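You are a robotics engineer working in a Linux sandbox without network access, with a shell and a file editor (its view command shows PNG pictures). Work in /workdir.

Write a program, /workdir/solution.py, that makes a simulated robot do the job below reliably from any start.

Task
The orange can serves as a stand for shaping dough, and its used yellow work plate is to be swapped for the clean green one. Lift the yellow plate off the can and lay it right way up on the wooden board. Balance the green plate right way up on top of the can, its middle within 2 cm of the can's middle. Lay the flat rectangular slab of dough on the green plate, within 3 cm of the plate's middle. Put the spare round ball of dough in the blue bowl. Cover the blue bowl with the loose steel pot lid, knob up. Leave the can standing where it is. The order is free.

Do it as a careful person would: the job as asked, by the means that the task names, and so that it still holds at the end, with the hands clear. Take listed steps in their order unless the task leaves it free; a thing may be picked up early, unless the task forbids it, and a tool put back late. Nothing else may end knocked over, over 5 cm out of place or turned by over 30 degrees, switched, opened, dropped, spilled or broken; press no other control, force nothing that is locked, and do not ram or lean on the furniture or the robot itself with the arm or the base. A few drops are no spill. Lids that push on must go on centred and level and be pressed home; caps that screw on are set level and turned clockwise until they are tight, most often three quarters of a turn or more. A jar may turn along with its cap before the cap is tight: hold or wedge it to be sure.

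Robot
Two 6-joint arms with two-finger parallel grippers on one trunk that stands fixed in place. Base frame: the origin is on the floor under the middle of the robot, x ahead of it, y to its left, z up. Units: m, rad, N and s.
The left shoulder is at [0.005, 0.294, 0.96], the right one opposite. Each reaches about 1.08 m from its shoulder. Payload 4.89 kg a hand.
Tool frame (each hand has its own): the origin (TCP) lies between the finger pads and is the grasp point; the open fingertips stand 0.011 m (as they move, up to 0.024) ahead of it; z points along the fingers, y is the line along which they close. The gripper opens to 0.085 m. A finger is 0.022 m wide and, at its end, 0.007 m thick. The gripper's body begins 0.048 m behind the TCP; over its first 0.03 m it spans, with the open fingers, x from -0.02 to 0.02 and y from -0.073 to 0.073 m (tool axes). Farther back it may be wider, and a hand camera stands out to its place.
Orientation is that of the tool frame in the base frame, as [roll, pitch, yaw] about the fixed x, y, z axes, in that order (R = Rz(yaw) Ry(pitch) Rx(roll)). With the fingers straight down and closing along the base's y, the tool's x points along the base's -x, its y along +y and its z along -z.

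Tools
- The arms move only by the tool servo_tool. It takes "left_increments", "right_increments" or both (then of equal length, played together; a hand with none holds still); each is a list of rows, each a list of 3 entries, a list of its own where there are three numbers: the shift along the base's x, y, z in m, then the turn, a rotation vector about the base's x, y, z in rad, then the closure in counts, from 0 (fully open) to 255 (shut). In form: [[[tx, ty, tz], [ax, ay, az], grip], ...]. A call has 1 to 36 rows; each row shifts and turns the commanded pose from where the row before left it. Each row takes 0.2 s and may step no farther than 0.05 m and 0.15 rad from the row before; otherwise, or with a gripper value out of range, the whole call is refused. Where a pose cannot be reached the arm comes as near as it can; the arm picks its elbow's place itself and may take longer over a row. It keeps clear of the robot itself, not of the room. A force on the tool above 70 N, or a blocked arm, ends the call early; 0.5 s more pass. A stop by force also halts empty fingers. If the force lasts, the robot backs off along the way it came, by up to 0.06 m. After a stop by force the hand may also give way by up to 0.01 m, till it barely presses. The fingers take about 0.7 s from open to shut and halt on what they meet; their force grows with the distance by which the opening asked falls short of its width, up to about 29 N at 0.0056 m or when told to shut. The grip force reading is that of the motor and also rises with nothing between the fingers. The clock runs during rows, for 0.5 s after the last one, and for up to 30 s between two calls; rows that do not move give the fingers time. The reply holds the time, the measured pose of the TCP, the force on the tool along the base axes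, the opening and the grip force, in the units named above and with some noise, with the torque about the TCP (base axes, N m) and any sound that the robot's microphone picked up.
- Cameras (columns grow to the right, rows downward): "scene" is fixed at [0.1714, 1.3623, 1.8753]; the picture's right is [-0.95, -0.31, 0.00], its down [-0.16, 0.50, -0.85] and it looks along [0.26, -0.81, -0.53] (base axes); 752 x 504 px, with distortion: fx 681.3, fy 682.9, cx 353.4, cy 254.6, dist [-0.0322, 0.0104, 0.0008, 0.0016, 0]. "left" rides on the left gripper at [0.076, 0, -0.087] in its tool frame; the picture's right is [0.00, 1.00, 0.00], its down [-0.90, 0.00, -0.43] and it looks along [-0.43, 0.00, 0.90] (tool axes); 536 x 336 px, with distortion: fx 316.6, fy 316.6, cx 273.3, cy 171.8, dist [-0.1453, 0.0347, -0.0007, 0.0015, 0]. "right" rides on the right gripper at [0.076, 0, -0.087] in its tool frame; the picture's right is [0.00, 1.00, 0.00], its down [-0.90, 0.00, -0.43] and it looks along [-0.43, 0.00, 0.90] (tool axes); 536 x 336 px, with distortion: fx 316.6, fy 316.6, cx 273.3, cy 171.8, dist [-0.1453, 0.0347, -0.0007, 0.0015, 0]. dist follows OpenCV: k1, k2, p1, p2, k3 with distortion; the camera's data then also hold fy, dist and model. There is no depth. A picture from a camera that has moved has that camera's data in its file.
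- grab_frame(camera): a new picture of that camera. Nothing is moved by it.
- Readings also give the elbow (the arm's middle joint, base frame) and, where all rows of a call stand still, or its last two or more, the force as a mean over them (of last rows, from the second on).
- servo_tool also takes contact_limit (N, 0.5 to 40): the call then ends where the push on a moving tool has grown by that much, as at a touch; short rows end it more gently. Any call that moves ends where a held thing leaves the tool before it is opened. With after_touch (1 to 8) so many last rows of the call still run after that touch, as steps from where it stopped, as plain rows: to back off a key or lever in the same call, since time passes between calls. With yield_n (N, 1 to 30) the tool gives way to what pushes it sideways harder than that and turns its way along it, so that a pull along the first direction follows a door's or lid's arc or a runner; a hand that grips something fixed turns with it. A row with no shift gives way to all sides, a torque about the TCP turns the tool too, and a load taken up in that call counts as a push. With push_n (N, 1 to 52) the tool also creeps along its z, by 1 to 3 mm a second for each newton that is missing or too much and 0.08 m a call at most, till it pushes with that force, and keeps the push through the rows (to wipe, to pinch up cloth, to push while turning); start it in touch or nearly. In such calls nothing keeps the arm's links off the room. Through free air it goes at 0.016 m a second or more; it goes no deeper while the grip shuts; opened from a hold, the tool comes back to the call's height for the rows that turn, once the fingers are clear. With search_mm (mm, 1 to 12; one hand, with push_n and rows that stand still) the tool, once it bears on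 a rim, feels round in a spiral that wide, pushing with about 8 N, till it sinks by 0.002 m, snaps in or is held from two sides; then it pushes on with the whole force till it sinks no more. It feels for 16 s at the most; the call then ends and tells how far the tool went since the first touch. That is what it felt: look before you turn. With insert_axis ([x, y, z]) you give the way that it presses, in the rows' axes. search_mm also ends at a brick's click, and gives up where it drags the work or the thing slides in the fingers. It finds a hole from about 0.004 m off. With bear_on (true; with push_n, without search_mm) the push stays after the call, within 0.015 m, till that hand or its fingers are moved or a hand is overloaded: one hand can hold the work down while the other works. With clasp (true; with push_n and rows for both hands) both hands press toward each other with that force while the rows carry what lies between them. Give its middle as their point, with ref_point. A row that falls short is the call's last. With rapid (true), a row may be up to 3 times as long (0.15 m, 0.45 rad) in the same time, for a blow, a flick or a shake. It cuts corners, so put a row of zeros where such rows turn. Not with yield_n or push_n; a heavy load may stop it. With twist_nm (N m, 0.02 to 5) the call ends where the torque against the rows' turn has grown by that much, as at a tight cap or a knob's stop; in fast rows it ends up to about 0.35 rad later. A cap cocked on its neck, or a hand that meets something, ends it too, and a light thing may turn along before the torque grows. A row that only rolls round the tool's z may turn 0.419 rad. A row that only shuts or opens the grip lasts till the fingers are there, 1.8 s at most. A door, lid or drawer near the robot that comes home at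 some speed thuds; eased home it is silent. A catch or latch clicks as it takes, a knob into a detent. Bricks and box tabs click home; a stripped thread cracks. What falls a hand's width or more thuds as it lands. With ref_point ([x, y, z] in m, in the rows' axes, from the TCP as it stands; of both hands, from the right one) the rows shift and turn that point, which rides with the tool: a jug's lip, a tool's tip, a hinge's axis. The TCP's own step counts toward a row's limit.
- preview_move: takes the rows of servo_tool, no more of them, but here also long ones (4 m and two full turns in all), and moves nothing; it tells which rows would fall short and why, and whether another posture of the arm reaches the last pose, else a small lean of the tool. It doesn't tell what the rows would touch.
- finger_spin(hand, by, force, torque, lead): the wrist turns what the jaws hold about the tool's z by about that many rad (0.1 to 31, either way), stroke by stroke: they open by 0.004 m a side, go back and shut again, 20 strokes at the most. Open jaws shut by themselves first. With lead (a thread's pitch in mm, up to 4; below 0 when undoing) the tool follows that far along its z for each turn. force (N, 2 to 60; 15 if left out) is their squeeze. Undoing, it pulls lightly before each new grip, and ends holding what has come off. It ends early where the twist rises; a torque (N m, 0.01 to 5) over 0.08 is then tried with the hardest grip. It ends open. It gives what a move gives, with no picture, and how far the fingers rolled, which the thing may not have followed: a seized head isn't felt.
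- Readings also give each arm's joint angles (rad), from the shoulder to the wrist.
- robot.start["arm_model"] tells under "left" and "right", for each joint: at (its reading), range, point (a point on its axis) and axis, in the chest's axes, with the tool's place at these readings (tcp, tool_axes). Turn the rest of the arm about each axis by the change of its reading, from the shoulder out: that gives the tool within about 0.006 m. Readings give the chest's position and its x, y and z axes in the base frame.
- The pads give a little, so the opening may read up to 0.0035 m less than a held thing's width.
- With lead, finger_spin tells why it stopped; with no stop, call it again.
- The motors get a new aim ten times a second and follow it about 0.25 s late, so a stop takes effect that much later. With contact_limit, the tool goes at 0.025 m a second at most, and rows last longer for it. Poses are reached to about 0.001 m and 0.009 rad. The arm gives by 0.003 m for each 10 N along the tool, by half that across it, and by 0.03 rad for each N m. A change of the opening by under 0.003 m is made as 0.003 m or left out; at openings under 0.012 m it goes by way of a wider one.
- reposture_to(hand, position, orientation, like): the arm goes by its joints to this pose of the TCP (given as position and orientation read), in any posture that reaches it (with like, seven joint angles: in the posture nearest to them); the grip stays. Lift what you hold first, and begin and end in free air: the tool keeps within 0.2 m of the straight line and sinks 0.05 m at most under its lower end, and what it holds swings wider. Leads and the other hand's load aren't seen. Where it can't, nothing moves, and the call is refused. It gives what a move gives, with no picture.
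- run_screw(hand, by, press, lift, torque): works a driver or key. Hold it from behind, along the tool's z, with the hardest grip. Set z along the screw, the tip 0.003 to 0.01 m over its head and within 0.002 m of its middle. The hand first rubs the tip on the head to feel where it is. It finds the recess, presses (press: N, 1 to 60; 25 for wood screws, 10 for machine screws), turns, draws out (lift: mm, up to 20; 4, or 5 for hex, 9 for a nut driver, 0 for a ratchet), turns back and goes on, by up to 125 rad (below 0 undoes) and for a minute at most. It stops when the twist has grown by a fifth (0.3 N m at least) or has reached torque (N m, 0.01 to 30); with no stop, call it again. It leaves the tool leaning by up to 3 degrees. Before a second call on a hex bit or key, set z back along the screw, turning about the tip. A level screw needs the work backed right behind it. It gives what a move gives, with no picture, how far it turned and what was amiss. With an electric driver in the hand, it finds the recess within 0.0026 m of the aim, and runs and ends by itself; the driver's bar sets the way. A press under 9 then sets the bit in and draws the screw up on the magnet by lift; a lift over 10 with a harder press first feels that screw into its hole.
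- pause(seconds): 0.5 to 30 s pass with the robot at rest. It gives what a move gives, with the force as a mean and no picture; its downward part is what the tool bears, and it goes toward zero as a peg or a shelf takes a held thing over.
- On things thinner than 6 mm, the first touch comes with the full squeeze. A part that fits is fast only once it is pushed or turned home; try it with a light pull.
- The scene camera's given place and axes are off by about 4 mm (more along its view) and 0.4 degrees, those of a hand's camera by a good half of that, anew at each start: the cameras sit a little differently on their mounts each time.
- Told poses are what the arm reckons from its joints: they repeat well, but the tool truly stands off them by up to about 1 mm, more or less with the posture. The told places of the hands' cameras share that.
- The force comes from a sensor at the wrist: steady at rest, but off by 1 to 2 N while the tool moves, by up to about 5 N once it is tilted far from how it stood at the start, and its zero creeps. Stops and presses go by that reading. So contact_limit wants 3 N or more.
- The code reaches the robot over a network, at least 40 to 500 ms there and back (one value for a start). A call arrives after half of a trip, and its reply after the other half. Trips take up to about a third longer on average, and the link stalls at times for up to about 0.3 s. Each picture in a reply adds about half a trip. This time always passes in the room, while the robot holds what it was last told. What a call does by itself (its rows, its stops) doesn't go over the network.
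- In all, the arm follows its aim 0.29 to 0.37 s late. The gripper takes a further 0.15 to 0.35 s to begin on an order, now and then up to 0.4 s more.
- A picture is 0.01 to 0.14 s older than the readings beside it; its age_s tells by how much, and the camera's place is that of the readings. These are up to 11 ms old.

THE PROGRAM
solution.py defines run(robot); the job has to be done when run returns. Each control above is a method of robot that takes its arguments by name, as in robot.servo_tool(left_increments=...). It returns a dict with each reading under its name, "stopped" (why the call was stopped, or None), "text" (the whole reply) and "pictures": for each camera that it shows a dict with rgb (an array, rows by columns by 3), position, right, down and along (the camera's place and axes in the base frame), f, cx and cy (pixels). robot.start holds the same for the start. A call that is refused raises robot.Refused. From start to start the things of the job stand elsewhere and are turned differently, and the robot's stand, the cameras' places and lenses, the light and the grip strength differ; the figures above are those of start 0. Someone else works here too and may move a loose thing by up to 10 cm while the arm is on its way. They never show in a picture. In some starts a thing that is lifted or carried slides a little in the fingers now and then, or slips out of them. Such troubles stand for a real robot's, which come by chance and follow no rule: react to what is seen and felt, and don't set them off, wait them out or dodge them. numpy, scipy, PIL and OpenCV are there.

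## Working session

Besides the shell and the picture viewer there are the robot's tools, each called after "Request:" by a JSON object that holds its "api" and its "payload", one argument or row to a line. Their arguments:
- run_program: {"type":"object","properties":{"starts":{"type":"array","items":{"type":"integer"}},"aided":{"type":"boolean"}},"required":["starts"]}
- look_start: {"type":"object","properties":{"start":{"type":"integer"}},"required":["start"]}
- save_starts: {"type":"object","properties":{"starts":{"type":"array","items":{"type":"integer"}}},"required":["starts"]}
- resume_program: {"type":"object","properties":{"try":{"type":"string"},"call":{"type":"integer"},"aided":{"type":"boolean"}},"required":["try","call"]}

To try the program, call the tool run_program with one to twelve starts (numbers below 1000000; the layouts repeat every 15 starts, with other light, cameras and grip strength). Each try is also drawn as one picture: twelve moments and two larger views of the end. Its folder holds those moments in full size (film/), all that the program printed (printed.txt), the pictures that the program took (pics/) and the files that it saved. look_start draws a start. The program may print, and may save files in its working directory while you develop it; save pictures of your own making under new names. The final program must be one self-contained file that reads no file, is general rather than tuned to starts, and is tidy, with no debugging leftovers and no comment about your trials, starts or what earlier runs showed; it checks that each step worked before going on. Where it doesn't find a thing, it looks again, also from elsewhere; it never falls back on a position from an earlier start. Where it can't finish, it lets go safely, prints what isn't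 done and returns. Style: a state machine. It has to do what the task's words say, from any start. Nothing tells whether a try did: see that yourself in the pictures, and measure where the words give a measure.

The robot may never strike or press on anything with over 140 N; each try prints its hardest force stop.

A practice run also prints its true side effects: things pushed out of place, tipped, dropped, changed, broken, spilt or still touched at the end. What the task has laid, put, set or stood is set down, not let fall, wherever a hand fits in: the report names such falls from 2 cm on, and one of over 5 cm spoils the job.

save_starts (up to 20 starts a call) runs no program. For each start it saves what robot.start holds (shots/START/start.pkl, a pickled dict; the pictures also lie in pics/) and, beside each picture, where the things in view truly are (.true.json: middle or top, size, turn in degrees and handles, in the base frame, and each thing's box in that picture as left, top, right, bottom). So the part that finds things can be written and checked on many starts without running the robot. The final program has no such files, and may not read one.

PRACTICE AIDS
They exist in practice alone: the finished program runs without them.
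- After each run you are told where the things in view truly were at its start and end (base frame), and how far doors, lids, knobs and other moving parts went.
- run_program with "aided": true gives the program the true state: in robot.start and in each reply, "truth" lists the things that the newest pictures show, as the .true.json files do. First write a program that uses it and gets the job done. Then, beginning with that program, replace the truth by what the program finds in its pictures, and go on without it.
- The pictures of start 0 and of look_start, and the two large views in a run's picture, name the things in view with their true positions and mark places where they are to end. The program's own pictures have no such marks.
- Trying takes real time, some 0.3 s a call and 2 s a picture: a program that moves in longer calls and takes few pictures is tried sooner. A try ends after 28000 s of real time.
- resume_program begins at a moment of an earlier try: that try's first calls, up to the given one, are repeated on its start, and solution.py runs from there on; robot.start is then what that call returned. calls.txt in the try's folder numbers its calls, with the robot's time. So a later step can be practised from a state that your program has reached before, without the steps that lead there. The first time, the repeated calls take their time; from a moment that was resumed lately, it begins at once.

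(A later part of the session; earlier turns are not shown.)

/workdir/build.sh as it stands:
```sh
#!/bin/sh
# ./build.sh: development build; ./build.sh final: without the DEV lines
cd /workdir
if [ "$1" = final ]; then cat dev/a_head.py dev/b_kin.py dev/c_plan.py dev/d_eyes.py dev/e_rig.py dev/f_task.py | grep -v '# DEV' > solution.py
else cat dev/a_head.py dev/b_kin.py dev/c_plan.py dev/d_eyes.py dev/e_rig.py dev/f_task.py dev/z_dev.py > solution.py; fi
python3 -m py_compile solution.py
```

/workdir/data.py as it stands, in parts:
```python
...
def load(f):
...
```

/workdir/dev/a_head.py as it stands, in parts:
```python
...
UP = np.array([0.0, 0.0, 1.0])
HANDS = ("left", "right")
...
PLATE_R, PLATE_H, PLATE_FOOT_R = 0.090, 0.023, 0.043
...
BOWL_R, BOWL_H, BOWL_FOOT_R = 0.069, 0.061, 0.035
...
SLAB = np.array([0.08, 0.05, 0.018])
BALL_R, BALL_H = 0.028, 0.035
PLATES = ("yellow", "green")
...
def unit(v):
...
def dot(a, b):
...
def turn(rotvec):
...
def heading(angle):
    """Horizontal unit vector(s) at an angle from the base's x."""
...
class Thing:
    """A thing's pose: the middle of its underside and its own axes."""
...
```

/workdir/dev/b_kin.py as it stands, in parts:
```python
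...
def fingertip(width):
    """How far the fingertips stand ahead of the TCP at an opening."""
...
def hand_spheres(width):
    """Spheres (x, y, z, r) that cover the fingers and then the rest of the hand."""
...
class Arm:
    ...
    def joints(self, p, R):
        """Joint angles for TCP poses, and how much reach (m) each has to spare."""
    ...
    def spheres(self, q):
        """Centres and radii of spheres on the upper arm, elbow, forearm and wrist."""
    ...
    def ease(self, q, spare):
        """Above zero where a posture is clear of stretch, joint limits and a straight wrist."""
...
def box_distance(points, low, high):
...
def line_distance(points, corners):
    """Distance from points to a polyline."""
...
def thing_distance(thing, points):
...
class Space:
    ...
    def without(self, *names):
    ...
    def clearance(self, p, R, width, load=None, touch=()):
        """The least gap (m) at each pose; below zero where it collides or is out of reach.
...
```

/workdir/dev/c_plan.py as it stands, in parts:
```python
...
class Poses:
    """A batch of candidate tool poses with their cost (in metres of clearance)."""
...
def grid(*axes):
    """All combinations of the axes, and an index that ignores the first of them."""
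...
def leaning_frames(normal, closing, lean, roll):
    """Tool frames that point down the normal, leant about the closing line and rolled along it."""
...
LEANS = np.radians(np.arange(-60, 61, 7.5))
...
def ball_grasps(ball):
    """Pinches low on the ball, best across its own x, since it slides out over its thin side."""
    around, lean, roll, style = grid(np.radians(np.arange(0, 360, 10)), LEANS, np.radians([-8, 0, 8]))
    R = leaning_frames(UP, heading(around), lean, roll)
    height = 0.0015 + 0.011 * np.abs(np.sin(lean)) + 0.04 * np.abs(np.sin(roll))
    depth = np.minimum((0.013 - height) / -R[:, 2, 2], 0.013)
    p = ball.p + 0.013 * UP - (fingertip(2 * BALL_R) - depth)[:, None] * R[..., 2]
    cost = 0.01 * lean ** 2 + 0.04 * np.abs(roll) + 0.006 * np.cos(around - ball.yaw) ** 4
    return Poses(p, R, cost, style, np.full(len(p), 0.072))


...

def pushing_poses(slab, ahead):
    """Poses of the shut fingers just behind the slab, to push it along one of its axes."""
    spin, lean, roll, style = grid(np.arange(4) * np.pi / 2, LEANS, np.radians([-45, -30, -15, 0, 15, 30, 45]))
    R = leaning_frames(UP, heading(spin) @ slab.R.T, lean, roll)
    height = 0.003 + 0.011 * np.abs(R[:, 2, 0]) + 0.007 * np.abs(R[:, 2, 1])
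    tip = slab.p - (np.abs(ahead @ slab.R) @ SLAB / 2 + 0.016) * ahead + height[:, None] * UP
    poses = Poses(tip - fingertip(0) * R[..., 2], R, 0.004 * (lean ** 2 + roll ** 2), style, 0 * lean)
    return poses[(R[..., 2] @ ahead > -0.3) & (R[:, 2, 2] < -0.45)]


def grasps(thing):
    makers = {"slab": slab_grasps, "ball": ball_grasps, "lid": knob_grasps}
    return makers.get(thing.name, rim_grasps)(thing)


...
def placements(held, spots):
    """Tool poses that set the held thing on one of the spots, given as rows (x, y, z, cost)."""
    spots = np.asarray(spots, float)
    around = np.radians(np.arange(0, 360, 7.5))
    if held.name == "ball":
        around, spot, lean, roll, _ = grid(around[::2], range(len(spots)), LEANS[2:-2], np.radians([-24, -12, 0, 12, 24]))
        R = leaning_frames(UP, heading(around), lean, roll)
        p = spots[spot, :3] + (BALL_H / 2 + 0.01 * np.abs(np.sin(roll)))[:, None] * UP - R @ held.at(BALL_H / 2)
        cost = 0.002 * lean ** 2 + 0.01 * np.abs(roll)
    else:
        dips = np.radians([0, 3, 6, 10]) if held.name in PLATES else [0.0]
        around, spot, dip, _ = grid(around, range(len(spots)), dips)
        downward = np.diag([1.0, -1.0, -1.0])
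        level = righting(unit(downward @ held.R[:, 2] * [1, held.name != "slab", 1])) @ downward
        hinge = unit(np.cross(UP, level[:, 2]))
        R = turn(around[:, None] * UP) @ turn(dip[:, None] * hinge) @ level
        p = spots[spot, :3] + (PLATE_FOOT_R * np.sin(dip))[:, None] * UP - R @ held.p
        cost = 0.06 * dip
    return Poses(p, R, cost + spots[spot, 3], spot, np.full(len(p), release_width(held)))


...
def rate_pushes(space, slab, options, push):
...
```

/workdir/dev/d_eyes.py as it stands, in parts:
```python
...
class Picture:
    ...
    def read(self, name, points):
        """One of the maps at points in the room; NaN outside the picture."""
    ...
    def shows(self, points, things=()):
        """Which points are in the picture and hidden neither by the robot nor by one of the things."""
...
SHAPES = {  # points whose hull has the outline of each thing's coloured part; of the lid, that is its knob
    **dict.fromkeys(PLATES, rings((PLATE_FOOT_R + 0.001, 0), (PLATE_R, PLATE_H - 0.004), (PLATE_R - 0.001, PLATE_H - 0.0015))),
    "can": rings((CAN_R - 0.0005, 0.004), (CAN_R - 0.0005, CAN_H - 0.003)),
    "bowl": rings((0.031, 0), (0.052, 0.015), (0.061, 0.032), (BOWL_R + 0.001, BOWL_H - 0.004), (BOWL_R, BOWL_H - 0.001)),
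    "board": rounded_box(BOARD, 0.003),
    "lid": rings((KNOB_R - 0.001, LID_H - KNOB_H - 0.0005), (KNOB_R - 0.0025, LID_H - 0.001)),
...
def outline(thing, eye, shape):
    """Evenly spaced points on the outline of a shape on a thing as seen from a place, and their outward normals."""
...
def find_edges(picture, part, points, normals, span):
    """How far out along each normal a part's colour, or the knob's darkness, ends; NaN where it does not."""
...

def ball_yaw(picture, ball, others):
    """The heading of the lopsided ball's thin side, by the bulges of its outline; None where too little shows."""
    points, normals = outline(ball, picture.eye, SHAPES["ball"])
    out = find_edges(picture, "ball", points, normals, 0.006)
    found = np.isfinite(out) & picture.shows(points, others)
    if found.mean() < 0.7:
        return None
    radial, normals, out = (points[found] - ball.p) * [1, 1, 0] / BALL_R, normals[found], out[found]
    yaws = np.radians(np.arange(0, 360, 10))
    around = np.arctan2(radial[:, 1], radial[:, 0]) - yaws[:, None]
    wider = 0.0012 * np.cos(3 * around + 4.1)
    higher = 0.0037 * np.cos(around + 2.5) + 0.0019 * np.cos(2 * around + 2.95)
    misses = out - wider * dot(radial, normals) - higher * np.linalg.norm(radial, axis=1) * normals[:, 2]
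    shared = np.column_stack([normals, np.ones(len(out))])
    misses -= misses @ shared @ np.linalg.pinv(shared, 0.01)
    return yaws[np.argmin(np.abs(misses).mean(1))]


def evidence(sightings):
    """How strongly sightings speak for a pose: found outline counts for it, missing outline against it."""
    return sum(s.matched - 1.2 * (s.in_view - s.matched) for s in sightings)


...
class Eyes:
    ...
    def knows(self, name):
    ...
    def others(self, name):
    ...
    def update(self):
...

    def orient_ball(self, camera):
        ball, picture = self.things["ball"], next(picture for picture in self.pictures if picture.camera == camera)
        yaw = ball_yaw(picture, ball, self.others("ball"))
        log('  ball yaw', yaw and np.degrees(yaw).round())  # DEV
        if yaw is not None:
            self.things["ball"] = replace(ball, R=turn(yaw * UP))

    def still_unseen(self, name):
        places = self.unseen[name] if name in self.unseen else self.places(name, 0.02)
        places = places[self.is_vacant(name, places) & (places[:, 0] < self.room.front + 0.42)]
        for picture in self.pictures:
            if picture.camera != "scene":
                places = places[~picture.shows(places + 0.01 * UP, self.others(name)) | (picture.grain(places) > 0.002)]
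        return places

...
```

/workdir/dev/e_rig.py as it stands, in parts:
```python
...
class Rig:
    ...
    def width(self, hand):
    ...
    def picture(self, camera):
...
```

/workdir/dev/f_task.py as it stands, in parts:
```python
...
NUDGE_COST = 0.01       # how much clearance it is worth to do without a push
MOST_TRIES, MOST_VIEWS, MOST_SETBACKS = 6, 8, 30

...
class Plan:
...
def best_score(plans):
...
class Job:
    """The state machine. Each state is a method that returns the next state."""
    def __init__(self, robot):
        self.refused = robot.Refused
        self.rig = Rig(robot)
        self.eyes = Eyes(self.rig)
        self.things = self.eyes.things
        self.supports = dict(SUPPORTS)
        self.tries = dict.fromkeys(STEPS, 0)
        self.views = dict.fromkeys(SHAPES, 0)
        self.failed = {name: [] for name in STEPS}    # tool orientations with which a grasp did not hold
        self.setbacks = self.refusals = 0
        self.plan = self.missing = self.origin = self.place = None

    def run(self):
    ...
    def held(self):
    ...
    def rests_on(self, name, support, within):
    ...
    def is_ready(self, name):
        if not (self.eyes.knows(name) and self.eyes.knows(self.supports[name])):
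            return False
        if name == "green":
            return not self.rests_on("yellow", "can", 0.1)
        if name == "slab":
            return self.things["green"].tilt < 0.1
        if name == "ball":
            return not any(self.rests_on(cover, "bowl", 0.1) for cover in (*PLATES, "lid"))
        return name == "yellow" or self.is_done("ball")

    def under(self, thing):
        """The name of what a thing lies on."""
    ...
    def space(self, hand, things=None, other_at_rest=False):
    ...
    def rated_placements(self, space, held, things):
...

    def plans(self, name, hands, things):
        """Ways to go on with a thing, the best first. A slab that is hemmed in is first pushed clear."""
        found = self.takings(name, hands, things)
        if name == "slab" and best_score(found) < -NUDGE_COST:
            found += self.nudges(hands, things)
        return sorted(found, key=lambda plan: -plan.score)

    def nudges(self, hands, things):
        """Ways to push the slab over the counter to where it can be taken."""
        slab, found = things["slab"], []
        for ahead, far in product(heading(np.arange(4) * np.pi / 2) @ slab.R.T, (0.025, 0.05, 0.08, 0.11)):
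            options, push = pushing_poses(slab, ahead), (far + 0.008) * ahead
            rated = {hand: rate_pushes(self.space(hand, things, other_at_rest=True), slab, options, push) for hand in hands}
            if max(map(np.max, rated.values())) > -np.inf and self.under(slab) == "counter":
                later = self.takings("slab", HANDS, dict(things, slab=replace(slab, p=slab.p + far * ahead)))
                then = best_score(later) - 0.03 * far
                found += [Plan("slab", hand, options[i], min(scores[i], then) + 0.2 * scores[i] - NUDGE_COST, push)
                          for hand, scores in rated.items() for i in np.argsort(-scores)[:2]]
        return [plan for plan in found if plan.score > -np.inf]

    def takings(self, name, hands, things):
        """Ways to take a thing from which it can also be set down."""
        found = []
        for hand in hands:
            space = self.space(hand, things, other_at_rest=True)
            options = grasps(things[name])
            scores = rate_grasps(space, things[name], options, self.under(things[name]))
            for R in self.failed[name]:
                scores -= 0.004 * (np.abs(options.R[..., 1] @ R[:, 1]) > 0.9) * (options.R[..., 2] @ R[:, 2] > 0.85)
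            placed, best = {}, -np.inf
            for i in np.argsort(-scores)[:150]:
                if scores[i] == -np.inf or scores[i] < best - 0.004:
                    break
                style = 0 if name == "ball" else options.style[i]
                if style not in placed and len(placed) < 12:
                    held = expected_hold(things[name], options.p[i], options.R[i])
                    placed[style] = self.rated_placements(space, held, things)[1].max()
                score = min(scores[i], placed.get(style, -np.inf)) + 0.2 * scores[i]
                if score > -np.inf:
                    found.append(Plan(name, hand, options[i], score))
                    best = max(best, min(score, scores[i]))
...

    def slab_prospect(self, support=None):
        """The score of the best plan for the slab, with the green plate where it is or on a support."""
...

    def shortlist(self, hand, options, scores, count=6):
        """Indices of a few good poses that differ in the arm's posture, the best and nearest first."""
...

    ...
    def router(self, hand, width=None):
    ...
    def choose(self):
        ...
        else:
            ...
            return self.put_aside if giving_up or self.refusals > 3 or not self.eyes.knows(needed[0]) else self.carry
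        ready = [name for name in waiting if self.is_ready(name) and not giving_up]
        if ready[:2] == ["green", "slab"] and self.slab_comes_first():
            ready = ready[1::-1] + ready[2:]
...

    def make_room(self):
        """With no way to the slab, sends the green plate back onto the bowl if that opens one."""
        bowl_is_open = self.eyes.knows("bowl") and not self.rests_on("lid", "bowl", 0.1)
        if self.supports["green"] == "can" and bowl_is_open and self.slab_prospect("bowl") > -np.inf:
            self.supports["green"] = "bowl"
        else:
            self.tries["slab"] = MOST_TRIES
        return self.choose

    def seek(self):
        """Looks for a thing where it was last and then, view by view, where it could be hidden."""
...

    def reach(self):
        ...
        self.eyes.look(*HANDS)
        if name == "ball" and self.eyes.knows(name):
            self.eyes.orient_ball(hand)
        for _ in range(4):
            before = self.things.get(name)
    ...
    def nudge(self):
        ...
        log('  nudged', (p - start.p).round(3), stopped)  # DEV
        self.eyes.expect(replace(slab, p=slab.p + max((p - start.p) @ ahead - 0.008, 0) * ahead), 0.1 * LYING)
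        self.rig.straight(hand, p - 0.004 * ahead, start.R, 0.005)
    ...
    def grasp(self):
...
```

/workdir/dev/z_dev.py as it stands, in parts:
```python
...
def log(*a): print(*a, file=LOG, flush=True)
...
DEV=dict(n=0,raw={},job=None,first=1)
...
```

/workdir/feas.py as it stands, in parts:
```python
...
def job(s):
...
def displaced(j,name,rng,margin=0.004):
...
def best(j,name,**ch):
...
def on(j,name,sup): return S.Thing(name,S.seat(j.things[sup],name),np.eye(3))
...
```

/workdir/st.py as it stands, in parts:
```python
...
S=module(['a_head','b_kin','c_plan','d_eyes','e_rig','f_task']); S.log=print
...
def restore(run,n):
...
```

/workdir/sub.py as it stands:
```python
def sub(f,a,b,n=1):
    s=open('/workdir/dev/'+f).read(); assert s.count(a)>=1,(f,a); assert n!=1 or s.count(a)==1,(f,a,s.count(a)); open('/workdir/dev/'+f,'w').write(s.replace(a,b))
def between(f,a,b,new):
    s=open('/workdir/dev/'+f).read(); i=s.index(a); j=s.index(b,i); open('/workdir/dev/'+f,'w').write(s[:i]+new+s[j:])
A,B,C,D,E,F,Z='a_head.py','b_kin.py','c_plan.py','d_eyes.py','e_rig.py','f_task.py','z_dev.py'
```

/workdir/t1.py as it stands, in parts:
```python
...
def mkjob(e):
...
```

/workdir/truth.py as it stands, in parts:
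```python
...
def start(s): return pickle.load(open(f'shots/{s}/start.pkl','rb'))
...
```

```bash
cd /workdir; cat > tmp1.py <<'E'
from sub import *
between(D,'def ball_yaw(','def evidence(sightings):','''def ball_misfits(picture, ball, others, yaws):
    """How badly the lopsided ball's outline fits at each heading of its thin side; zeros where too little shows."""
    points, normals = outline(ball, picture.eye, SHAPES["ball"])
    out = find_edges(picture, "ball", points, normals, 0.006)
    found = np.isfinite(out) & picture.shows(points, others)
    if found.mean() < 0.7:
        return 0 * yaws
    radial, normals, out = (points[found] - ball.p) * [1, 1, 0] / BALL_R, normals[found], out[found]
    around = np.arctan2(radial[:, 1], radial[:, 0]) - yaws[:, None]
    wider = 0.0003 * np.cos(2 * around - 0.8) + 0.0012 * np.cos(3 * around - 2.2)
    lower = 0.0037 * np.cos(around - 0.15) + 0.0023 * np.cos(2 * around)
    misses = out - wider * dot(radial, normals) + lower * np.linalg.norm(radial, axis=1) * normals[:, 2]
    shared = np.column_stack([normals, np.ones(len(out))])
    return np.abs(misses - misses @ shared @ np.linalg.pinv(shared, 0.01)).mean(1)


''')
between(D,'    def orient_ball(','    def still_unseen','''    def orient_ball(self):
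        """Turns the ball's x toward its thin side."""
        ball, yaws = self.things["ball"], np.radians(np.arange(0, 360, 10))
        misfits = sum(ball_misfits(picture, ball, self.others("ball"), yaws) for picture in self.pictures)
        if misfits.any():
            self.things["ball"] = replace(ball, R=turn(yaws[np.argmin(misfits)] * UP))
        log('  ball yaw', np.degrees(self.things["ball"].yaw).round())  # DEV

''')
sub(F,'self.eyes.orient_ball(hand)','self.eyes.orient_ball()')
# lid may be set with a slight dip
sub(C,'''        dips = np.radians([0, 3, 6, 10]) if held.name in PLATES else [0.0]
''','''        dips = np.radians({"slab": [0], "lid": [0, -4, 4]}.get(held.name, [0, 3, 6, 10]))
''')
sub(C,'''        p = spots[spot, :3] + (PLATE_FOOT_R * np.sin(dip))[:, None] * UP - R @ held.p
        cost = 0.06 * dip
''','''        foot = BOWL_R if held.name == "lid" else PLATE_FOOT_R
        p = spots[spot, :3] + (foot * np.abs(np.sin(dip)))[:, None] * UP - R @ held.p
        cost = 0.06 * np.abs(dip)
''')
E
python3 tmp1.py
cat > tmp2.py <<'E'
from t1 import *
import glob
S.log=lambda *a:None
for run in sorted(glob.glob('runs/03[13]_start*')):
    L=open(run+'/log.txt').read().split('\n')
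    run=run[5:]; o=run
    for k0,l in enumerate(L):
        if not l.startswith("STATE reach ('ball'"): continue
        hand=l.split("'")[3]
        n=next(int(l.split()[1]) for l in L[k0:] if l.startswith('  look'))
        e,d=restore(run,n); e.update(); e.orient_ball(); tr=d['truth']['ball']; j=mkjob(e)
        p=j.plans('ball',[hand],e.things)[0]; R=p.grasp.R
        o+=' | %s est %.0f true %.0f close %.0f lean %.0f sc %.1f'%(hand[0],np.degrees(e.things['ball'].yaw)%360,(tr['yaw']+191)%360,np.degrees(np.arctan2(R[1,1],R[0,1]))%180,np.degrees(np.arccos(-R[2,2])),1e3*p.score)
    print(o)
e,d=restore('033_start204',102); e.update(); j=mkjob(e); T=e.things
o,sc=j.rated_placements(j.router('right').space,j.held,T); print(np.sort(sc)[::-1][:6])
E
python3 tmp2.py
```

```text
031_start13 | l est 100 true 100 close 40 lean 15 sc 3.1 | l est 90 true 86 close 30 lean 15 sc 3.1
031_start17 | r est 100 true 100 close 40 lean 15 sc -0.4
031_start20 | l est 100 true 100 close 30 lean 23 sc 2.0
031_start26 | l est 100 true 100 close 40 lean 15 sc 3.3 | l est 80 true 81 close 30 lean 8 sc 1.5
031_start31 | l est 100 true 100 close 40 lean 15 sc 3.1 | l est 80 true 84 close 20 lean 15 sc 3.1
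031_start33 | l est 100 true 100 close 20 lean 23 sc 3.1
031_start36 | l est 100 true 100 close 10 lean 30 sc 1.6
031_start39 | l est 100 true 100 close 26 lean 31 sc -0.7
031_start7 | r est 100 true 100 close 40 lean 15 sc -0.2
031_start8 | r est 100 true 100 close 40 lean 15 sc -0.4
033_start203 | r est 100 true 100 close 40 lean 15 sc -0.0
033_start204 | l est 100 true 100 close 26 lean 31 sc -0.2 | r est 100 true 102 close 0 lean 0 sc -1.3
033_start208 | l est 100 true 100 close 40 lean 15 sc 3.1 | l est 90 true 84 close 20 lean 15 sc 2.9
033_start209 | l est 100 true 100 close 20 lean 23 sc 3.1 | l est 90 true 86 close 30 lean 15 sc 1.5
[ 0.00806392  0.00773016  0.00541082  0.00482447  0.0017659  -0.00141335]
```

```bash
cd /workdir; cat > tmp1.py <<'E'
from sub import *
sub(D,'''        """Turns the ball's x toward its thin side."""
        ball, yaws''','''        """Turns the ball's x toward its thin side."""
        if "ball" not in self.seen or "ball" in self.carried:
            return
        ball, yaws''')
sub(F,'''        if name == "ball" and self.eyes.knows(name):
            self.eyes.orient_ball()
''','''        self.eyes.orient_ball()
''')
sub(F,'''        ready = [name for name in waiting if self.is_ready(name) and not giving_up]
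''','''        self.eyes.orient_ball()
        ready = [name for name in waiting if self.is_ready(name) and not giving_up]
''')
sub(C,'0.01 * lean ** 2 + 0.04 * np.abs(roll) + 0.006','0.014 * lean ** 2 + 0.05 * np.abs(roll) + 0.006')
E
python3 tmp1.py
cat > feas2.py <<'E'
from feas import *
import pickle
S.log=lambda *a:None
part=int(sys.argv[1]); out=[]
for s in range(part,15,2):
    rng=np.random.default_rng(s+100); j=job(s); T=j.things; T['yellow']=on(j,'yellow','board')
    for k in range(14):
        n=displaced(j,'slab',rng)
        if n is None: continue
        a=S.best_score(j.takings('slab',S.HANDS,dict(T,slab=n,green=on(j,'green','can'))))
        if a<-0.01: out.append((s,n.p,n.R,a))
    print(s,sum(o[0]==s for o in out),flush=True)
pickle.dump(out,open('hard%d.pkl'%part,'wb'))
E
(python3 feas2.py 0 & python3 feas2.py 1; wait) | sort -n | tr '\n' ';'
```

```text
0 2;1 6;2 5;3 2;4 4;5 2;6 6;7 3;8 5;9 1;10 1;11 0;12 1;13 9;14 5;
```

```bash
cd /workdir; cat > feas3.py <<'E'
from feas import *
import pickle
S.log=lambda *a:None
part=int(sys.argv[1]); H2=pickle.load(open('hard0.pkl','rb'))+pickle.load(open('hard1.pkl','rb'))+[(13,np.array([0.77,-0.336,0.9]),S.turn(np.radians(19)*S.UP),-1)]
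for i,(s,p,R,a) in enumerate(H2):
    if i%2!=part: continue
    j=job(s); T=j.things; T['yellow']=on(j,'yellow','board'); n=S.Thing('slab',p,R); t0=time.time()
    b=best(j,'slab',slab=n); c=best(j,'slab',slab=n,green=on(j,'green','can'))
    print('%2d L%2d (%.3f %.3f) yaw %4.0f  bowl:%s can:%s %.0fs'%(i,s,*(p-T['can'].p)[:2],np.degrees(n.yaw),b,c,time.time()-t0),flush=True)
E
(python3 feas3.py 0 & python3 feas3.py 1; wait) | sort -n > hard_before.txt; cat hard_before.txt
```

```text
 0 L 0 (0.212 -0.252) yaw  101  bowl:   --   can:   --   4s
 1 L 0 (0.205 -0.252) yaw  100  bowl: -19.9P can: -21.0P 4s
 2 L 2 (0.015 -0.130) yaw -172  bowl:   0.4P can:  -7.0P 4s
 3 L 2 (0.085 -0.054) yaw -148  bowl:  -1.8  can:   --   1s
 4 L 2 (-0.000 -0.127) yaw -146  bowl:  -7.8  can:   --   2s
 5 L 2 (-0.004 -0.101) yaw -152  bowl: -10.9P can:   --   5s
 6 L 2 (-0.011 -0.105) yaw -139  bowl:  -2.3P can: -14.0P 5s
 7 L 4 (0.014 -0.143) yaw   -4  bowl:  -5.7P can:  -6.0P 5s
 8 L 4 (0.175 -0.208) yaw    6  bowl: -22.1P can: -22.8P 3s
 9 L 4 (0.119 -0.235) yaw   11  bowl: -13.1P can:  -9.1P 6s
10 L 4 (0.163 -0.167) yaw  -14  bowl: -10.6P can: -10.6P 3s
11 L 6 (0.059 -0.080) yaw  179  bowl:  -2.7P can:   --   6s
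12 L 6 (0.025 -0.083) yaw  173  bowl:  -6.2  can:   --   2s
13 L 6 (0.010 -0.080) yaw  171  bowl:   1.5P can:   --   8s
14 L 6 (0.025 -0.085) yaw -178  bowl:  -4.4P can:   --   5s
15 L 6 (0.010 -0.078) yaw  175  bowl:  -4.5P can:   --   8s
16 L 6 (0.053 -0.095) yaw  167  bowl:  11.2  can:   --   2s
17 L 8 (0.205 -0.260) yaw   98  bowl: -12.5P can: -14.3P 3s
18 L 8 (0.064 -0.303) yaw  100  bowl:   --   can:   --   2s
19 L 8 (0.212 -0.214) yaw   80  bowl:   --   can: -10.4L 2s
20 L 8 (0.074 -0.221) yaw   94  bowl:   --   can:   --   5s
21 L 8 (0.054 -0.256) yaw   88  bowl:   --   can:   --   4s
22 L10 (0.077 -0.287) yaw -154  bowl:   --   can: -20.7P 6s
23 L12 (0.046 -0.295) yaw   87  bowl:   --   can:  -7.4P 4s
24 L14 (0.007 -0.102) yaw  164  bowl:  -4.9L can: -11.0  3s
25 L14 (0.006 -0.126) yaw  179  bowl:  -8.7L can:  -5.4P 4s
26 L14 (0.169 -0.066) yaw -169  bowl:   --   can:   --   0s
27 L14 (0.064 -0.078) yaw -164  bowl:   6.3  can:   --   2s
28 L14 (0.064 -0.083) yaw  177  bowl:  14.6  can:   --   2s
29 L 1 (0.111 -0.070) yaw -166  bowl:  14.7  can: -10.2L 1s
30 L 1 (0.006 -0.142) yaw -175  bowl:  -2.0P can:  -5.1P 6s
31 L 1 (-0.022 -0.102) yaw -145  bowl: -23.5P can:   --   4s
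32 L 1 (-0.026 -0.114) yaw -155  bowl: -10.7L can:   --   6s
33 L 1 (-0.035 -0.106) yaw -161  bowl:  -5.2L can: -12.7L 3s
34 L 1 (-0.007 -0.115) yaw -171  bowl:   3.0P can: -12.2P 7s
35 L 3 (0.080 -0.077) yaw  -15  bowl:  14.6  can:   --   1s
36 L 3 (-0.049 -0.142) yaw    1  bowl:  -3.4P can:  -4.7P 7s
37 L 5 (0.063 -0.238) yaw   80  bowl:   --   can:   --   5s
38 L 5 (0.027 -0.090) yaw   95  bowl:   4.8  can:   --   2s
39 L 7 (0.071 -0.062) yaw -104  bowl:   3.3  can:   --   1s
40 L 7 (0.088 -0.069) yaw -102  bowl:  13.8  can:   --   1s
41 L 7 (0.022 -0.111) yaw -101  bowl:   5.4  can:   --   2s
42 L 9 (-0.003 -0.127) yaw   -3  bowl:  -8.1L can:  -5.4P 3s
43 L13 (0.040 -0.318) yaw   19  bowl:   --   can: -12.2L 4s
44 L13 (0.042 -0.295) yaw   15  bowl:   --   can:   --   4s
45 L13 (0.047 -0.310) yaw   23  bowl:   --   can: -16.1L 4s
46 L13 (0.074 -0.360) yaw   10  bowl:   --   can:   --   3s
47 L13 (0.063 -0.332) yaw   20  bowl:   --   can: -11.1P 5s
48 L13 (0.054 -0.313) yaw   17  bowl:   --   can: -24.2P 4s
49 L13 (-0.019 -0.315) yaw    7  bowl:   --   can: -12.9L 4s
50 L13 (0.073 -0.326) yaw   31  bowl:   --   can: -10.1P 4s
51 L13 (-0.041 -0.354) yaw   34  bowl:   --   can: -14.9L 3s
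52 L13 (0.090 -0.366) yaw   19  bowl:   --   can:   --   2s
```

```bash
cd /workdir; cat > tmp1.py <<'E'
from sub import *
between(C,'def pushing_poses(','def grasps(thing)','''def pushing_poses(slab, ahead):
    """Poses of the shut fingers just behind the slab, to push it through its middle."""
    spin, lean, roll, style = grid(np.arange(4) * np.pi / 2, LEANS, np.radians([-45, -30, -15, 0, 15, 30, 45]))
    R = leaning_frames(UP, heading(spin) @ slab.R.T, lean, roll)
    height = 0.003 + 0.011 * np.abs(R[:, 2, 0]) + 0.007 * np.abs(R[:, 2, 1])
    behind = 1 / np.max(np.abs(ahead @ slab.R) / (SLAB / 2 + 0.016))
    tip = slab.p - behind * ahead + height[:, None] * UP
    poses = Poses(tip - fingertip(0) * R[..., 2], R, 0.004 * (lean ** 2 + roll ** 2), style, 0 * lean)
    return poses[(R[..., 2] @ ahead > -0.3) & (R[:, 2, 2] < -0.45)]


''')
sub(F,'''        for ahead, far in product(heading(np.arange(4) * np.pi / 2) @ slab.R.T, (0.025, 0.05, 0.08, 0.11)):
            options, push''','''        for side, askew, far in product(np.arange(4) * np.pi / 2, (0, -0.35, 0.35, -0.7, 0.7), (0.025, 0.05, 0.08, 0.11)):
            ahead = heading(slab.yaw + side + askew)
            options, push''')
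sub(F,'then = best_score(later) - 0.03 * far','then = best_score(later) - 0.03 * far - 0.006 * abs(askew)')
E
python3 tmp1.py; (python3 feas3.py 0 & python3 feas3.py 1; wait) | sort -n > hard_after.txt; grep -E "^( 0|18|20|21|26|37|44|46|52| 1| 8|22|31|48) " hard_after.txt
```

```text
 0 L 0 (0.212 -0.252) yaw  101  bowl:  -8.4P can:  -9.5P 21s
 1 L 0 (0.205 -0.252) yaw  100  bowl:  -4.8P can:  -5.7P 26s
 8 L 4 (0.175 -0.208) yaw    6  bowl:  -6.7P can:  -6.7P 18s
18 L 8 (0.064 -0.303) yaw  100  bowl:   --   can:   --   12s
20 L 8 (0.074 -0.221) yaw   94  bowl: -18.7P can:   --   17s
21 L 8 (0.054 -0.256) yaw   88  bowl:   --   can:   --   13s
22 L10 (0.077 -0.287) yaw -154  bowl:   --   can: -18.5P 23s
26 L14 (0.169 -0.066) yaw -169  bowl:   --   can:   --   1s
31 L 1 (-0.022 -0.102) yaw -145  bowl:  -2.5P can:  -6.7P 29s
37 L 5 (0.063 -0.238) yaw   80  bowl:   --   can: -28.1P 17s
44 L13 (0.042 -0.295) yaw   15  bowl:   --   can:   --   14s
46 L13 (0.074 -0.360) yaw   10  bowl:   --   can:   --   12s
48 L13 (0.054 -0.313) yaw   17  bowl:   --   can: -17.4P 19s
52 L13 (0.090 -0.366) yaw   19  bowl:   --   can:   --   12s
```

```bash
cd /workdir; cat > tmp2.py <<'E'
from feas import *
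import pickle
S.log=lambda *a:None
H2=pickle.load(open('hard0.pkl','rb'))+pickle.load(open('hard1.pkl','rb'))+[(13,np.array([0.77,-0.336,0.9]),S.turn(np.radians(19)*S.UP),-1)]
for i in map(int,sys.argv[1:]):
    s,p,R,a=H2[i]; j=job(s); T=j.things; T['yellow']=on(j,'yellow','board'); T['green']=on(j,'green','can'); slab=T['slab']=S.Thing('slab',p,R)
    print('case',i,p.round(3),j.eyes.room)
    for side in range(4):
        for askew in (0,-0.35,0.35,-0.7,0.7):
            ahead=S.heading(slab.yaw+side*np.pi/2+askew); o=S.pushing_poses(slab,ahead); row=''
            for h in S.HANDS:
                sp=j.space(h,T,True).without('slab'); g=sp.clearance(o.p,o.R,0.0,touch=('counter',)); 
                if g.max()>0.0015:
                    row+=' %s start %.1f'%(h[0],1e3*g.max())+' push '+' '.join('%.1f'%(1e3*S.rate_pushes(j.space(h,T,True),slab,o,(far+0.008)*ahead).max()) for far in (0.025,0.05,0.08,0.11))
            if row: print('  dir %4.0f'%np.degrees(np.arctan2(ahead[1],ahead[0])),row)
E
python3 tmp2.py 18 21 44 46 52
```

```text
case 18 [ 0.794 -0.323  0.9  ] Room(front=np.float64(0.542), wall=np.float64(-0.448))
  dir   60  r start 2.9 push -inf -inf -inf -inf
  dir -170  r start 21.6 push -inf -inf -inf -inf
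  dir  170  r start 17.5 push -inf -inf -inf -inf
  dir -150  r start 21.3 push 8.9 -inf -inf -inf
  dir  150  r start 19.5 push -inf -inf -inf -inf
  dir -130  r start 25.3 push 11.1 -inf -inf -inf
  dir  -80  r start 10.1 push 4.5 -inf -inf -inf
  dir -100  r start 23.1 push 10.8 -inf -inf -inf
  dir -120  r start 25.3 push 11.2 4.0 -inf -inf
case 21 [ 0.784 -0.276  0.9  ] Room(front=np.float64(0.542), wall=np.float64(-0.448))
  dir  178  r start 25.3 push -inf -inf -inf -inf
  dir  158  r start 24.6 push -inf -inf -inf -inf
  dir -162  r start 25.3 push -inf -inf -inf -inf
  dir  138  r start 6.4 push -inf -inf -inf -inf
  dir -142  l start 11.0 push -inf -inf -inf -inf r start 25.3 push -inf -inf -inf -inf
  dir  -92  r start 17.8 push 1.1 0.6 1.7 -inf
  dir -112  l start 5.3 push -inf -inf -inf -inf r start 26.2 push -inf -inf -inf -inf
  dir  -72  r start 5.3 push -inf -inf -inf -inf
  dir -132  l start 11.8 push -inf -inf -inf -inf r start 25.3 push -inf -inf -inf -inf
case 44 [ 0.722 -0.265  0.9  ] Room(front=np.float64(0.49200000000000005), wall=np.float64(-0.398))
  dir   35  l start 8.8 push 0.2 -inf -inf -inf
  dir   55  l start 20.8 push -inf -inf -inf -inf
  dir  105  l start 18.1 push -inf -inf -inf -inf
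  dir   85  l start 21.2 push -inf -inf -inf -inf
  dir   65  l start 23.6 push -inf -inf -inf -inf
  dir  145  r start 12.8 push -inf -inf -inf -inf
  dir -165  l start 12.9 push -inf -inf -inf -inf r start 17.3 push 2.8 -inf -inf -inf
  dir  175  l start 10.0 push -inf -inf -inf -inf r start 17.3 push -inf -inf -inf -inf
  dir -145  l start 23.8 push -inf -inf -inf -inf r start 23.8 push 4.4 -inf -inf -inf
  dir  155  r start 15.8 push -inf -inf -inf -inf
  dir -125  l start 23.2 push 3.2 -inf -inf -inf r start 23.2 push 3.2 -inf -inf -inf
  dir  -95  l start 3.0 push -inf -inf -inf -inf r start 3.0 push -inf -inf -inf -inf
  dir -115  l start 17.6 push -inf -inf -inf -inf r start 17.6 push -inf -inf -inf -inf
case 46 [ 0.754 -0.33   0.9  ] Room(front=np.float64(0.49200000000000005), wall=np.float64(-0.398))
  dir   10  l start 19.3 push 11.4 -inf -inf -inf
  dir  -10  l start 25.4 push 11.4 -inf -inf -inf
  dir   30  l start 5.1 push 4.4 -inf -inf -inf
  dir  -30  l start 12.8 push -inf -inf -inf -inf
  dir -170  r start 10.8 push 2.4 -inf -inf -inf
  dir  170  r start 9.6 push -3.0 -inf -inf -inf
  dir -150  r start 15.5 push -inf -inf -inf -inf
  dir -130  l start 9.1 push -inf -inf -inf -inf r start 17.3 push -inf -inf -inf -inf
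  dir  -80  l start 13.3 push -inf -inf -inf -inf r start 10.9 push -inf -inf -inf -inf
  dir -100  l start 6.9 push -inf -inf -inf -inf r start 15.8 push -inf -inf -inf -inf
  dir  -60  l start 15.6 push -inf -inf -inf -inf
  dir -120  l start 6.2 push -inf -inf -inf -inf r start 17.5 push -inf -inf -inf -inf
  dir  -40  l start 12.0 push -inf -inf -inf -inf
case 52 [ 0.77  -0.336  0.9  ] Room(front=np.float64(0.49200000000000005), wall=np.float64(-0.398))
  dir   19  l start 6.2 push -inf -inf -inf -inf r start 2.6 push -inf -inf -inf -inf
  dir   -1  l start 14.2 push 4.4 -inf -inf -inf
  dir  -21  l start 19.8 push -inf -inf -inf -inf
  dir -161  r start 10.8 push -inf -inf -inf -inf
  dir  179  r start 13.4 push 2.7 -inf -inf -inf
  dir -141  r start 16.3 push -inf -inf -inf -inf
  dir -121  r start 19.5 push -inf -inf -inf -inf
  dir  -71  l start 20.3 push -inf -inf -inf -inf r start 10.6 push -inf -inf -inf -inf
  dir  -91  l start 11.4 push -inf -inf -inf -inf r start 14.5 push -inf -inf -inf -inf
  dir  -51  l start 17.5 push -inf -inf -inf -inf r start 4.6 push -inf -inf -inf -inf
  dir -111  l start 8.0 push -inf -inf -inf -inf r start 17.3 push -inf -inf -inf -inf
  dir  -31  l start 13.7 push -inf -inf -inf -inf
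```

```bash
cd /workdir; cat > tmp1.py <<'E'
from sub import *
between(F,'    def plans(self, name','    def takings(','''    def plans(self, name, hands, things, pushes=2):
        """Ways to go on with a thing, the best first. A slab that is hemmed in is first pushed clear."""
        found = self.takings(name, hands, things)
        for later_pushes in range(pushes if name == "slab" else 0):
            if not found or (not later_pushes and best_score(found) < -NUDGE_COST):
                found += self.nudges(hands, things, later_pushes)
        return sorted(found, key=lambda plan: -plan.score)

    def nudges(self, hands, things, later_pushes):
        """Ways to push the slab over the counter to where it can be taken, after so many more pushes at most."""
        slab, found = things["slab"], []
        if self.under(slab) != "counter":
            return found
        spaces = {hand: self.space(hand, things, other_at_rest=True) for hand in hands}
        for side, askew in product(np.arange(4) * np.pi / 2, (0, -0.35, 0.35, -0.7, 0.7)):
            ahead = heading(slab.yaw + side + askew)
            options = pushing_poses(slab, ahead)
            for far in (0.025, 0.05, 0.08, 0.11):
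                push = (far + RUN_UP) * ahead
                rated = {hand: rate_pushes(space, slab, options, push) for hand, space in spaces.items()}
                if max(map(np.max, rated.values())) == -np.inf:
                    break
                later = self.plans("slab", HANDS, dict(things, slab=replace(slab, p=slab.p + far * ahead)), later_pushes)
                then = best_score(later) - 0.03 * far - 0.006 * abs(askew)
                found += [Plan("slab", hand, options[i], min(scores[i], then) + 0.2 * scores[i] - NUDGE_COST, push)
                          for hand, scores in rated.items() for i in np.argsort(-scores)[:2]]
        return [plan for plan in found if plan.score > -np.inf]

''')
sub(F,'''MOST_TRIES, MOST''','''RUN_UP = 0.008          # how far the pushing fingers go before they meet the slab
MOST_TRIES, MOST''')
sub(F,'max((p - start.p) @ ahead - 0.008, 0)','max((p - start.p) @ ahead - RUN_UP, 0)')
E
python3 tmp1.py; cat > feas4.py <<'E'
from feas import *
import pickle
S.log=lambda *a:None
H2=pickle.load(open('hard0.pkl','rb'))+pickle.load(open('hard1.pkl','rb'))+[(13,np.array([0.77,-0.336,0.9]),S.turn(np.radians(19)*S.UP),-1)]
for i in map(int,sys.argv[1:]):
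    s,p,R,a=H2[i]; j=job(s); T=j.things; T['yellow']=on(j,'yellow','board'); n=S.Thing('slab',p,R); t0=time.time()
    c=best(j,'slab',slab=n,green=on(j,'green','can'))
    print('%2d L%2d (%.3f %.3f) yaw %4.0f  can:%s %.0fs'%(i,s,*(p-T['can'].p)[:2],np.degrees(n.yaw),c,time.time()-t0),flush=True)
E
(python3 feas4.py 18 21 44 20 & python3 feas4.py 46 52 3 11; wait) | sort -n
```

```text
 3 L 2 (0.085 -0.054) yaw -148  can:   --   2s
11 L 6 (0.059 -0.080) yaw  179  can:   --   5s
18 L 8 (0.064 -0.303) yaw  100  can:   --   24s
20 L 8 (0.074 -0.221) yaw   94  can: -13.4P 47s
21 L 8 (0.054 -0.256) yaw   88  can:   --   15s
44 L13 (0.042 -0.295) yaw   15  can: -39.3P 23s
46 L13 (0.074 -0.360) yaw   10  can: -33.3P 22s
52 L13 (0.090 -0.366) yaw   19  can:   --   9s
```

```bash
cd /workdir; cat > tmp2.py <<'E'
from feas import *
def why(sp,p,R,width,touch):
    q,spare=sp.arm.joints(p[None],R[None]); pads,body=S.hand_spheres(width); hand=np.vstack([pads,body]); links,lr=sp.arm.spheres(q)
    pts=np.vstack([p+hand[:,:3]@R.T,links[0]]); rad=np.concatenate([hand[:,3],lr+0.008]); loc=pts-sp.room.corner
    D={'fit%d'%k:S.box_distance(loc,a,b) for k,(a,b) in enumerate(S.FITTINGS)}; D.update({'clu%d'%k:S.line_distance(loc,l)-r for k,(r,*l) in enumerate(S.CLUTTER)})
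    D.update({t.name:S.thing_distance(t,pts) for t in sp.things}); D['counter']=S.box_distance(loc,*S.COUNTER)
    for n in touch:
        if n in D: D[n][:len(pads)]=3
    o=sorted((round(1e3*(d-rad).min(),1),n,int(np.argmin(d-rad))) for n,d in D.items())[:3]
    return 'ease %.3f'%sp.arm.ease(q,spare)[0],[(float(a),b,c if c<len(hand) else 'arm%d'%(c-len(hand))) for a,b,c in o]
if __name__=='__main__':
  j=job(13); T=j.things; T['yellow']=on(j,'yellow','board'); T['green']=on(j,'green','can')
  T['slab']=S.Thing('slab',np.array([0.77,-0.336,0.9]),S.turn(np.radians(19)*S.UP)); o=S.grasps(T['slab'])
  for h in S.HANDS:
    sp=j.space(h,T,True); m=np.flatnonzero((o.width>0.08)); m=m[np.abs(o.cost[m]-0.012-0.004*np.arccos(-o.R[m,2,2])**2)<1e-6]
    for i in m:
        if o.R[i,1,2]<0.01: print(h,o.R[i][:,2].round(2),'cam',o.R[i][:,0].round(1),*why(sp,o.p[i],o.R[i],o.width[i],('slab','counter')))
E
python3 tmp2.py | cut -c1-170
```

```text
left [ 0.  0. -1.] cam [-0.3  0.9  0. ] ease -0.412 [(-30.0, 'fit4', 45), (-1.6, 'fit1', 47), (1.2, 'fit2', 30)]
left [ 0.04 -0.12 -0.99] cam [-0.3  0.9 -0.1] ease -0.318 [(0.8, 'fit4', 45), (7.5, 'fit2', 30), (10.9, 'fit1', 47)]
left [ 0.08 -0.24 -0.97] cam [-0.3  0.9 -0.3] ease -0.228 [(2.7, 'green', 'arm12'), (13.2, 'fit2', 29), (14.9, 'bowl', 51)]
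left [ 0.12 -0.36 -0.92] cam [-0.3  0.9 -0.4] ease -0.143 [(-10.7, 'green', 'arm12'), (-0.5, 'bowl', 51), (14.5, 'fit2', 9)]
left [ 0.16 -0.47 -0.87] cam [-0.3  0.8 -0.5] ease -0.066 [(-27.1, 'green', 'arm12'), (-16.4, 'bowl', 51), (4.4, 'can', 'arm13')]
left [ 0.2  -0.58 -0.79] cam [-0.3  0.8 -0.6] ease 0.002 [(-28.6, 'green', 'arm12'), (-22.7, 'bowl', 51), (-5.0, 'can', 'arm14')]
left [ 0.23 -0.67 -0.71] cam [-0.2  0.7 -0.7] ease 0.056 [(-48.8, 'green', 'arm16'), (-31.6, 'can', 'arm17'), (-19.6, 'bowl', 51)]
left [ 0.26 -0.75 -0.61] cam [-0.2  0.6 -0.8] ease 0.095 [(-58.8, 'can', 'arm15'), (-52.4, 'green', 'arm13'), (-15.8, 'bowl', 'arm20')]
left [ 0.28 -0.82 -0.5 ] cam [-0.2  0.5 -0.9] ease 0.097 [(-89.7, 'can', 'arm15'), (-25.8, 'green', 'arm13'), (-23.9, 'counter', 51)]
left [ 0.28 -0.82 -0.5 ] cam [ 0.2 -0.5  0.9] ease 0.070 [(-89.7, 'can', 'arm15'), (-25.8, 'green', 'arm13'), (-22.5, 'bowl', 'arm21')]
left [ 0.26 -0.75 -0.61] cam [ 0.2 -0.6  0.8] ease 0.088 [(-58.8, 'can', 'arm15'), (-52.4, 'green', 'arm13'), (-15.8, 'bowl', 'arm20')]
left [ 0.23 -0.67 -0.71] cam [ 0.2 -0.7  0.7] ease 0.056 [(-48.8, 'green', 'arm16'), (-31.6, 'can', 'arm17'), (-7.5, 'bowl', 50)]
left [ 0.2  -0.58 -0.79] cam [ 0.3 -0.8  0.6] ease 0.002 [(-28.6, 'green', 'arm12'), (-5.0, 'can', 'arm14'), (5.3, 'bowl', 49)]
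left [ 0.16 -0.47 -0.87] cam [ 0.3 -0.8  0.5] ease -0.066 [(-27.1, 'green', 'arm12'), (4.4, 'can', 'arm13'), (13.7, 'slab', 18)]
left [ 0.12 -0.36 -0.92] cam [ 0.3 -0.9  0.4] ease -0.143 [(-10.7, 'green', 'arm12'), (3.4, 'fit1', 52), (14.5, 'fit2', 6)]
left [ 0.08 -0.24 -0.97] cam [ 0.3 -0.9  0.3] ease -0.228 [(-12.8, 'fit1', 52), (2.7, 'green', 'arm12'), (13.2, 'fit2', 24)]
left [ 0.04 -0.12 -0.99] cam [ 0.3 -0.9  0.1] ease -0.318 [(-28.2, 'fit1', 52), (0.8, 'fit4', 45), (7.5, 'fit2', 25)]
left [-0.  0. -1.] cam [ 0.3 -0.9 -0. ] ease -0.412 [(-42.4, 'fit1', 52), (-30.0, 'fit4', 45), (1.2, 'fit2', 25)]
right [ 0.  0. -1.] cam [-0.3  0.9  0. ] ease 0.130 [(-130.5, 'fit1', 'arm17'), (-82.8, 'fit4', 'arm15'), (-47.6, 'fit3', 'arm11')]
right [ 0.04 -0.12 -0.99] cam [-0.3  0.9 -0.1] ease 0.129 [(-104.3, 'fit1', 'arm17'), (-78.2, 'fit4', 'arm15'), (-46.5, 'fit3', 'arm11')]
right [ 0.08 -0.24 -0.97] cam [-0.3  0.9 -0.3] ease 0.124 [(-78.4, 'fit1', 'arm17'), (-70.3, 'fit4', 'arm15'), (-28.2, 'fit3', 'arm11')]
right [ 0.12 -0.36 -0.92] cam [-0.3  0.9 -0.4] ease 0.116 [(-59.2, 'fit4', 'arm15'), (-53.2, 'fit1', 'arm17'), (-11.7, 'fit3', 'arm10')]
right [ 0.16 -0.47 -0.87] cam [-0.3  0.8 -0.5] ease 0.105 [(-44.9, 'fit4', 'arm15'), (-29.0, 'fit1', 'arm17'), (-16.4, 'bowl', 51)]
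right [ 0.2  -0.58 -0.79] cam [-0.3  0.8 -0.6] ease 0.090 [(-36.0, 'fit4', 'arm14'), (-22.7, 'bowl', 51), (-6.4, 'fit1', 'arm17')]
right [ 0.23 -0.67 -0.71] cam [-0.2  0.7 -0.7] ease 0.073 [(-19.6, 'bowl', 51), (-14.1, 'fit4', 'arm14'), (9.6, 'fit1', 'arm11')]
right [ 0.26 -0.75 -0.61] cam [-0.2  0.6 -0.8] ease 0.053 [(-12.8, 'bowl', 51), (-6.2, 'counter', 51), (8.6, 'slab', 23)]
right [ 0.28 -0.82 -0.5 ] cam [-0.2  0.5 -0.9] ease 0.031 [(-23.9, 'counter', 51), (-12.7, 'bowl', 41), (7.7, 'slab', 23)]
right [ 0.28 -0.82 -0.5 ] cam [ 0.2 -0.5  0.9] ease 0.031 [(-12.7, 'bowl', 41), (7.7, 'counter', 47), (7.7, 'slab', 28)]
right [ 0.26 -0.75 -0.61] cam [ 0.2 -0.6  0.8] ease 0.053 [(-13.0, 'bowl', 50), (8.6, 'slab', 18), (9.5, 'fit4', 'arm13')]
right [ 0.23 -0.67 -0.71] cam [ 0.2 -0.7  0.7] ease 0.073 [(-14.1, 'fit4', 'arm14'), (-7.5, 'bowl', 50), (9.6, 'fit1', 'arm11')]
right [ 0.2  -0.58 -0.79] cam [ 0.3 -0.8  0.6] ease 0.090 [(-36.0, 'fit4', 'arm14'), (-6.4, 'fit1', 'arm17'), (5.3, 'bowl', 49)]
right [ 0.16 -0.47 -0.87] cam [ 0.3 -0.8  0.5] ease 0.105 [(-44.9, 'fit4', 'arm15'), (-29.0, 'fit1', 'arm17'), (3.2, 'fit3', 'arm9')]
right [ 0.12 -0.36 -0.92] cam [ 0.3 -0.9  0.4] ease 0.116 [(-59.2, 'fit4', 'arm15'), (-53.2, 'fit1', 'arm17'), (-11.7, 'fit3', 'arm10')]
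right [ 0.08 -0.24 -0.97] cam [ 0.3 -0.9  0.3] ease 0.124 [(-78.4, 'fit1', 'arm17'), (-70.3, 'fit4', 'arm15'), (-28.2, 'fit3', 'arm11')]
right [ 0.04 -0.12 -0.99] cam [ 0.3 -0.9  0.1] ease 0.129 [(-104.3, 'fit1', 'arm17'), (-78.2, 'fit4', 'arm15'), (-46.5, 'fit3', 'arm11')]
right [-0.  0. -1.] cam [ 0.3 -0.9 -0. ] ease 0.130 [(-130.5, 'fit1', 'arm17'), (-82.8, 'fit4', 'arm15'), (-47.6, 'fit3', 'arm11')]
```

```bash
cd /workdir; sed -i 's/things, pushes=2)/things, pushes=3)/' dev/f_task.py; (python3 feas4.py 18  & python3 feas4.py 52 21; wait) | sort -n
```

```text
18 L 8 (0.064 -0.303) yaw  100  can: -46.1P 83s
21 L 8 (0.054 -0.256) yaw   88  can:   --   65s
52 L13 (0.090 -0.366) yaw   19  can: -47.4P 35s
```

```bash
cd /workdir; cat > tmp1.py <<'E'
from sub import *
sub(F,'''            if name == "slab":
                return self.make_room
''','''            if name == "slab" and self.green_should_move():
                return self.make_room
''')
between(F,'    def make_room(self):','    def seek(self):','''    def make_room(self):
        """Sends the green plate back onto the bowl, out of the slab's way, or from there to the can for good."""
        self.supports["green"] = "can" if self.made_room else "bowl"
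        self.made_room = True
        return self.choose

''')
sub(F,'''    def shortlist(self''','''    def green_should_move(self):
        """With no way to the slab: whether the green plate on the bowl would open one, or is there in vain."""
        if self.made_room:
            return self.supports["green"] == "bowl"
        bowl_is_open = self.eyes.knows("bowl") and not self.rests_on("lid", "bowl", 0.1)
        return bowl_is_open and self.slab_prospect("bowl") > -np.inf

    def shortlist(self''')
sub(F,'''        self.setbacks = self.refusals = 0
''','''        self.setbacks = self.refusals = 0
        self.made_room = False
''')
sub(F,'MOST_SETBACKS = 6, 8, 30','MOST_SETBACKS = 8, 8, 30')
E
python3 tmp1.py
cp dev/z_dev.py z_dev_plain.py
cat >> dev/z_dev.py <<'E'

_plans=Job.plans; _nudge=Job.nudge; NUD=dict(n=0,depth=0)
def forced(self,name,hands,things,pushes=3):
    if name=='slab' and things is self.things and NUD['n']<2:
        out=self.nudges(hands,things,0); s=things['slab']
        def askew(p): a=np.abs(unit(p.push)@s.R); return np.arctan2(min(a[:2]),max(a[:2]))
        want=[p for p in out if np.linalg.norm(p.push)>0.05 and abs(askew(p)-(0.35,0.7)[NUD['n']])<0.05] or out
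        if want: return sorted(want,key=lambda p:-p.score)
    return _plans(self,name,hands,things,pushes)
def nudge(self):
    NUD['n']+=1; s=self.things['slab']; log('  NUDGE push',self.plan.push.round(3),'yaw %.0f'%np.degrees(s.yaw))
    r=_nudge(self); t=self.things['slab']; log('  NUDGE moved',(t.p-s.p).round(3),'yaw %.0f tilt %.0f'%(np.degrees(t.yaw),np.degrees(t.tilt))); return r
Job.plans=forced; Job.nudge=nudge
E
./build.sh
```

```text
(no output)
```

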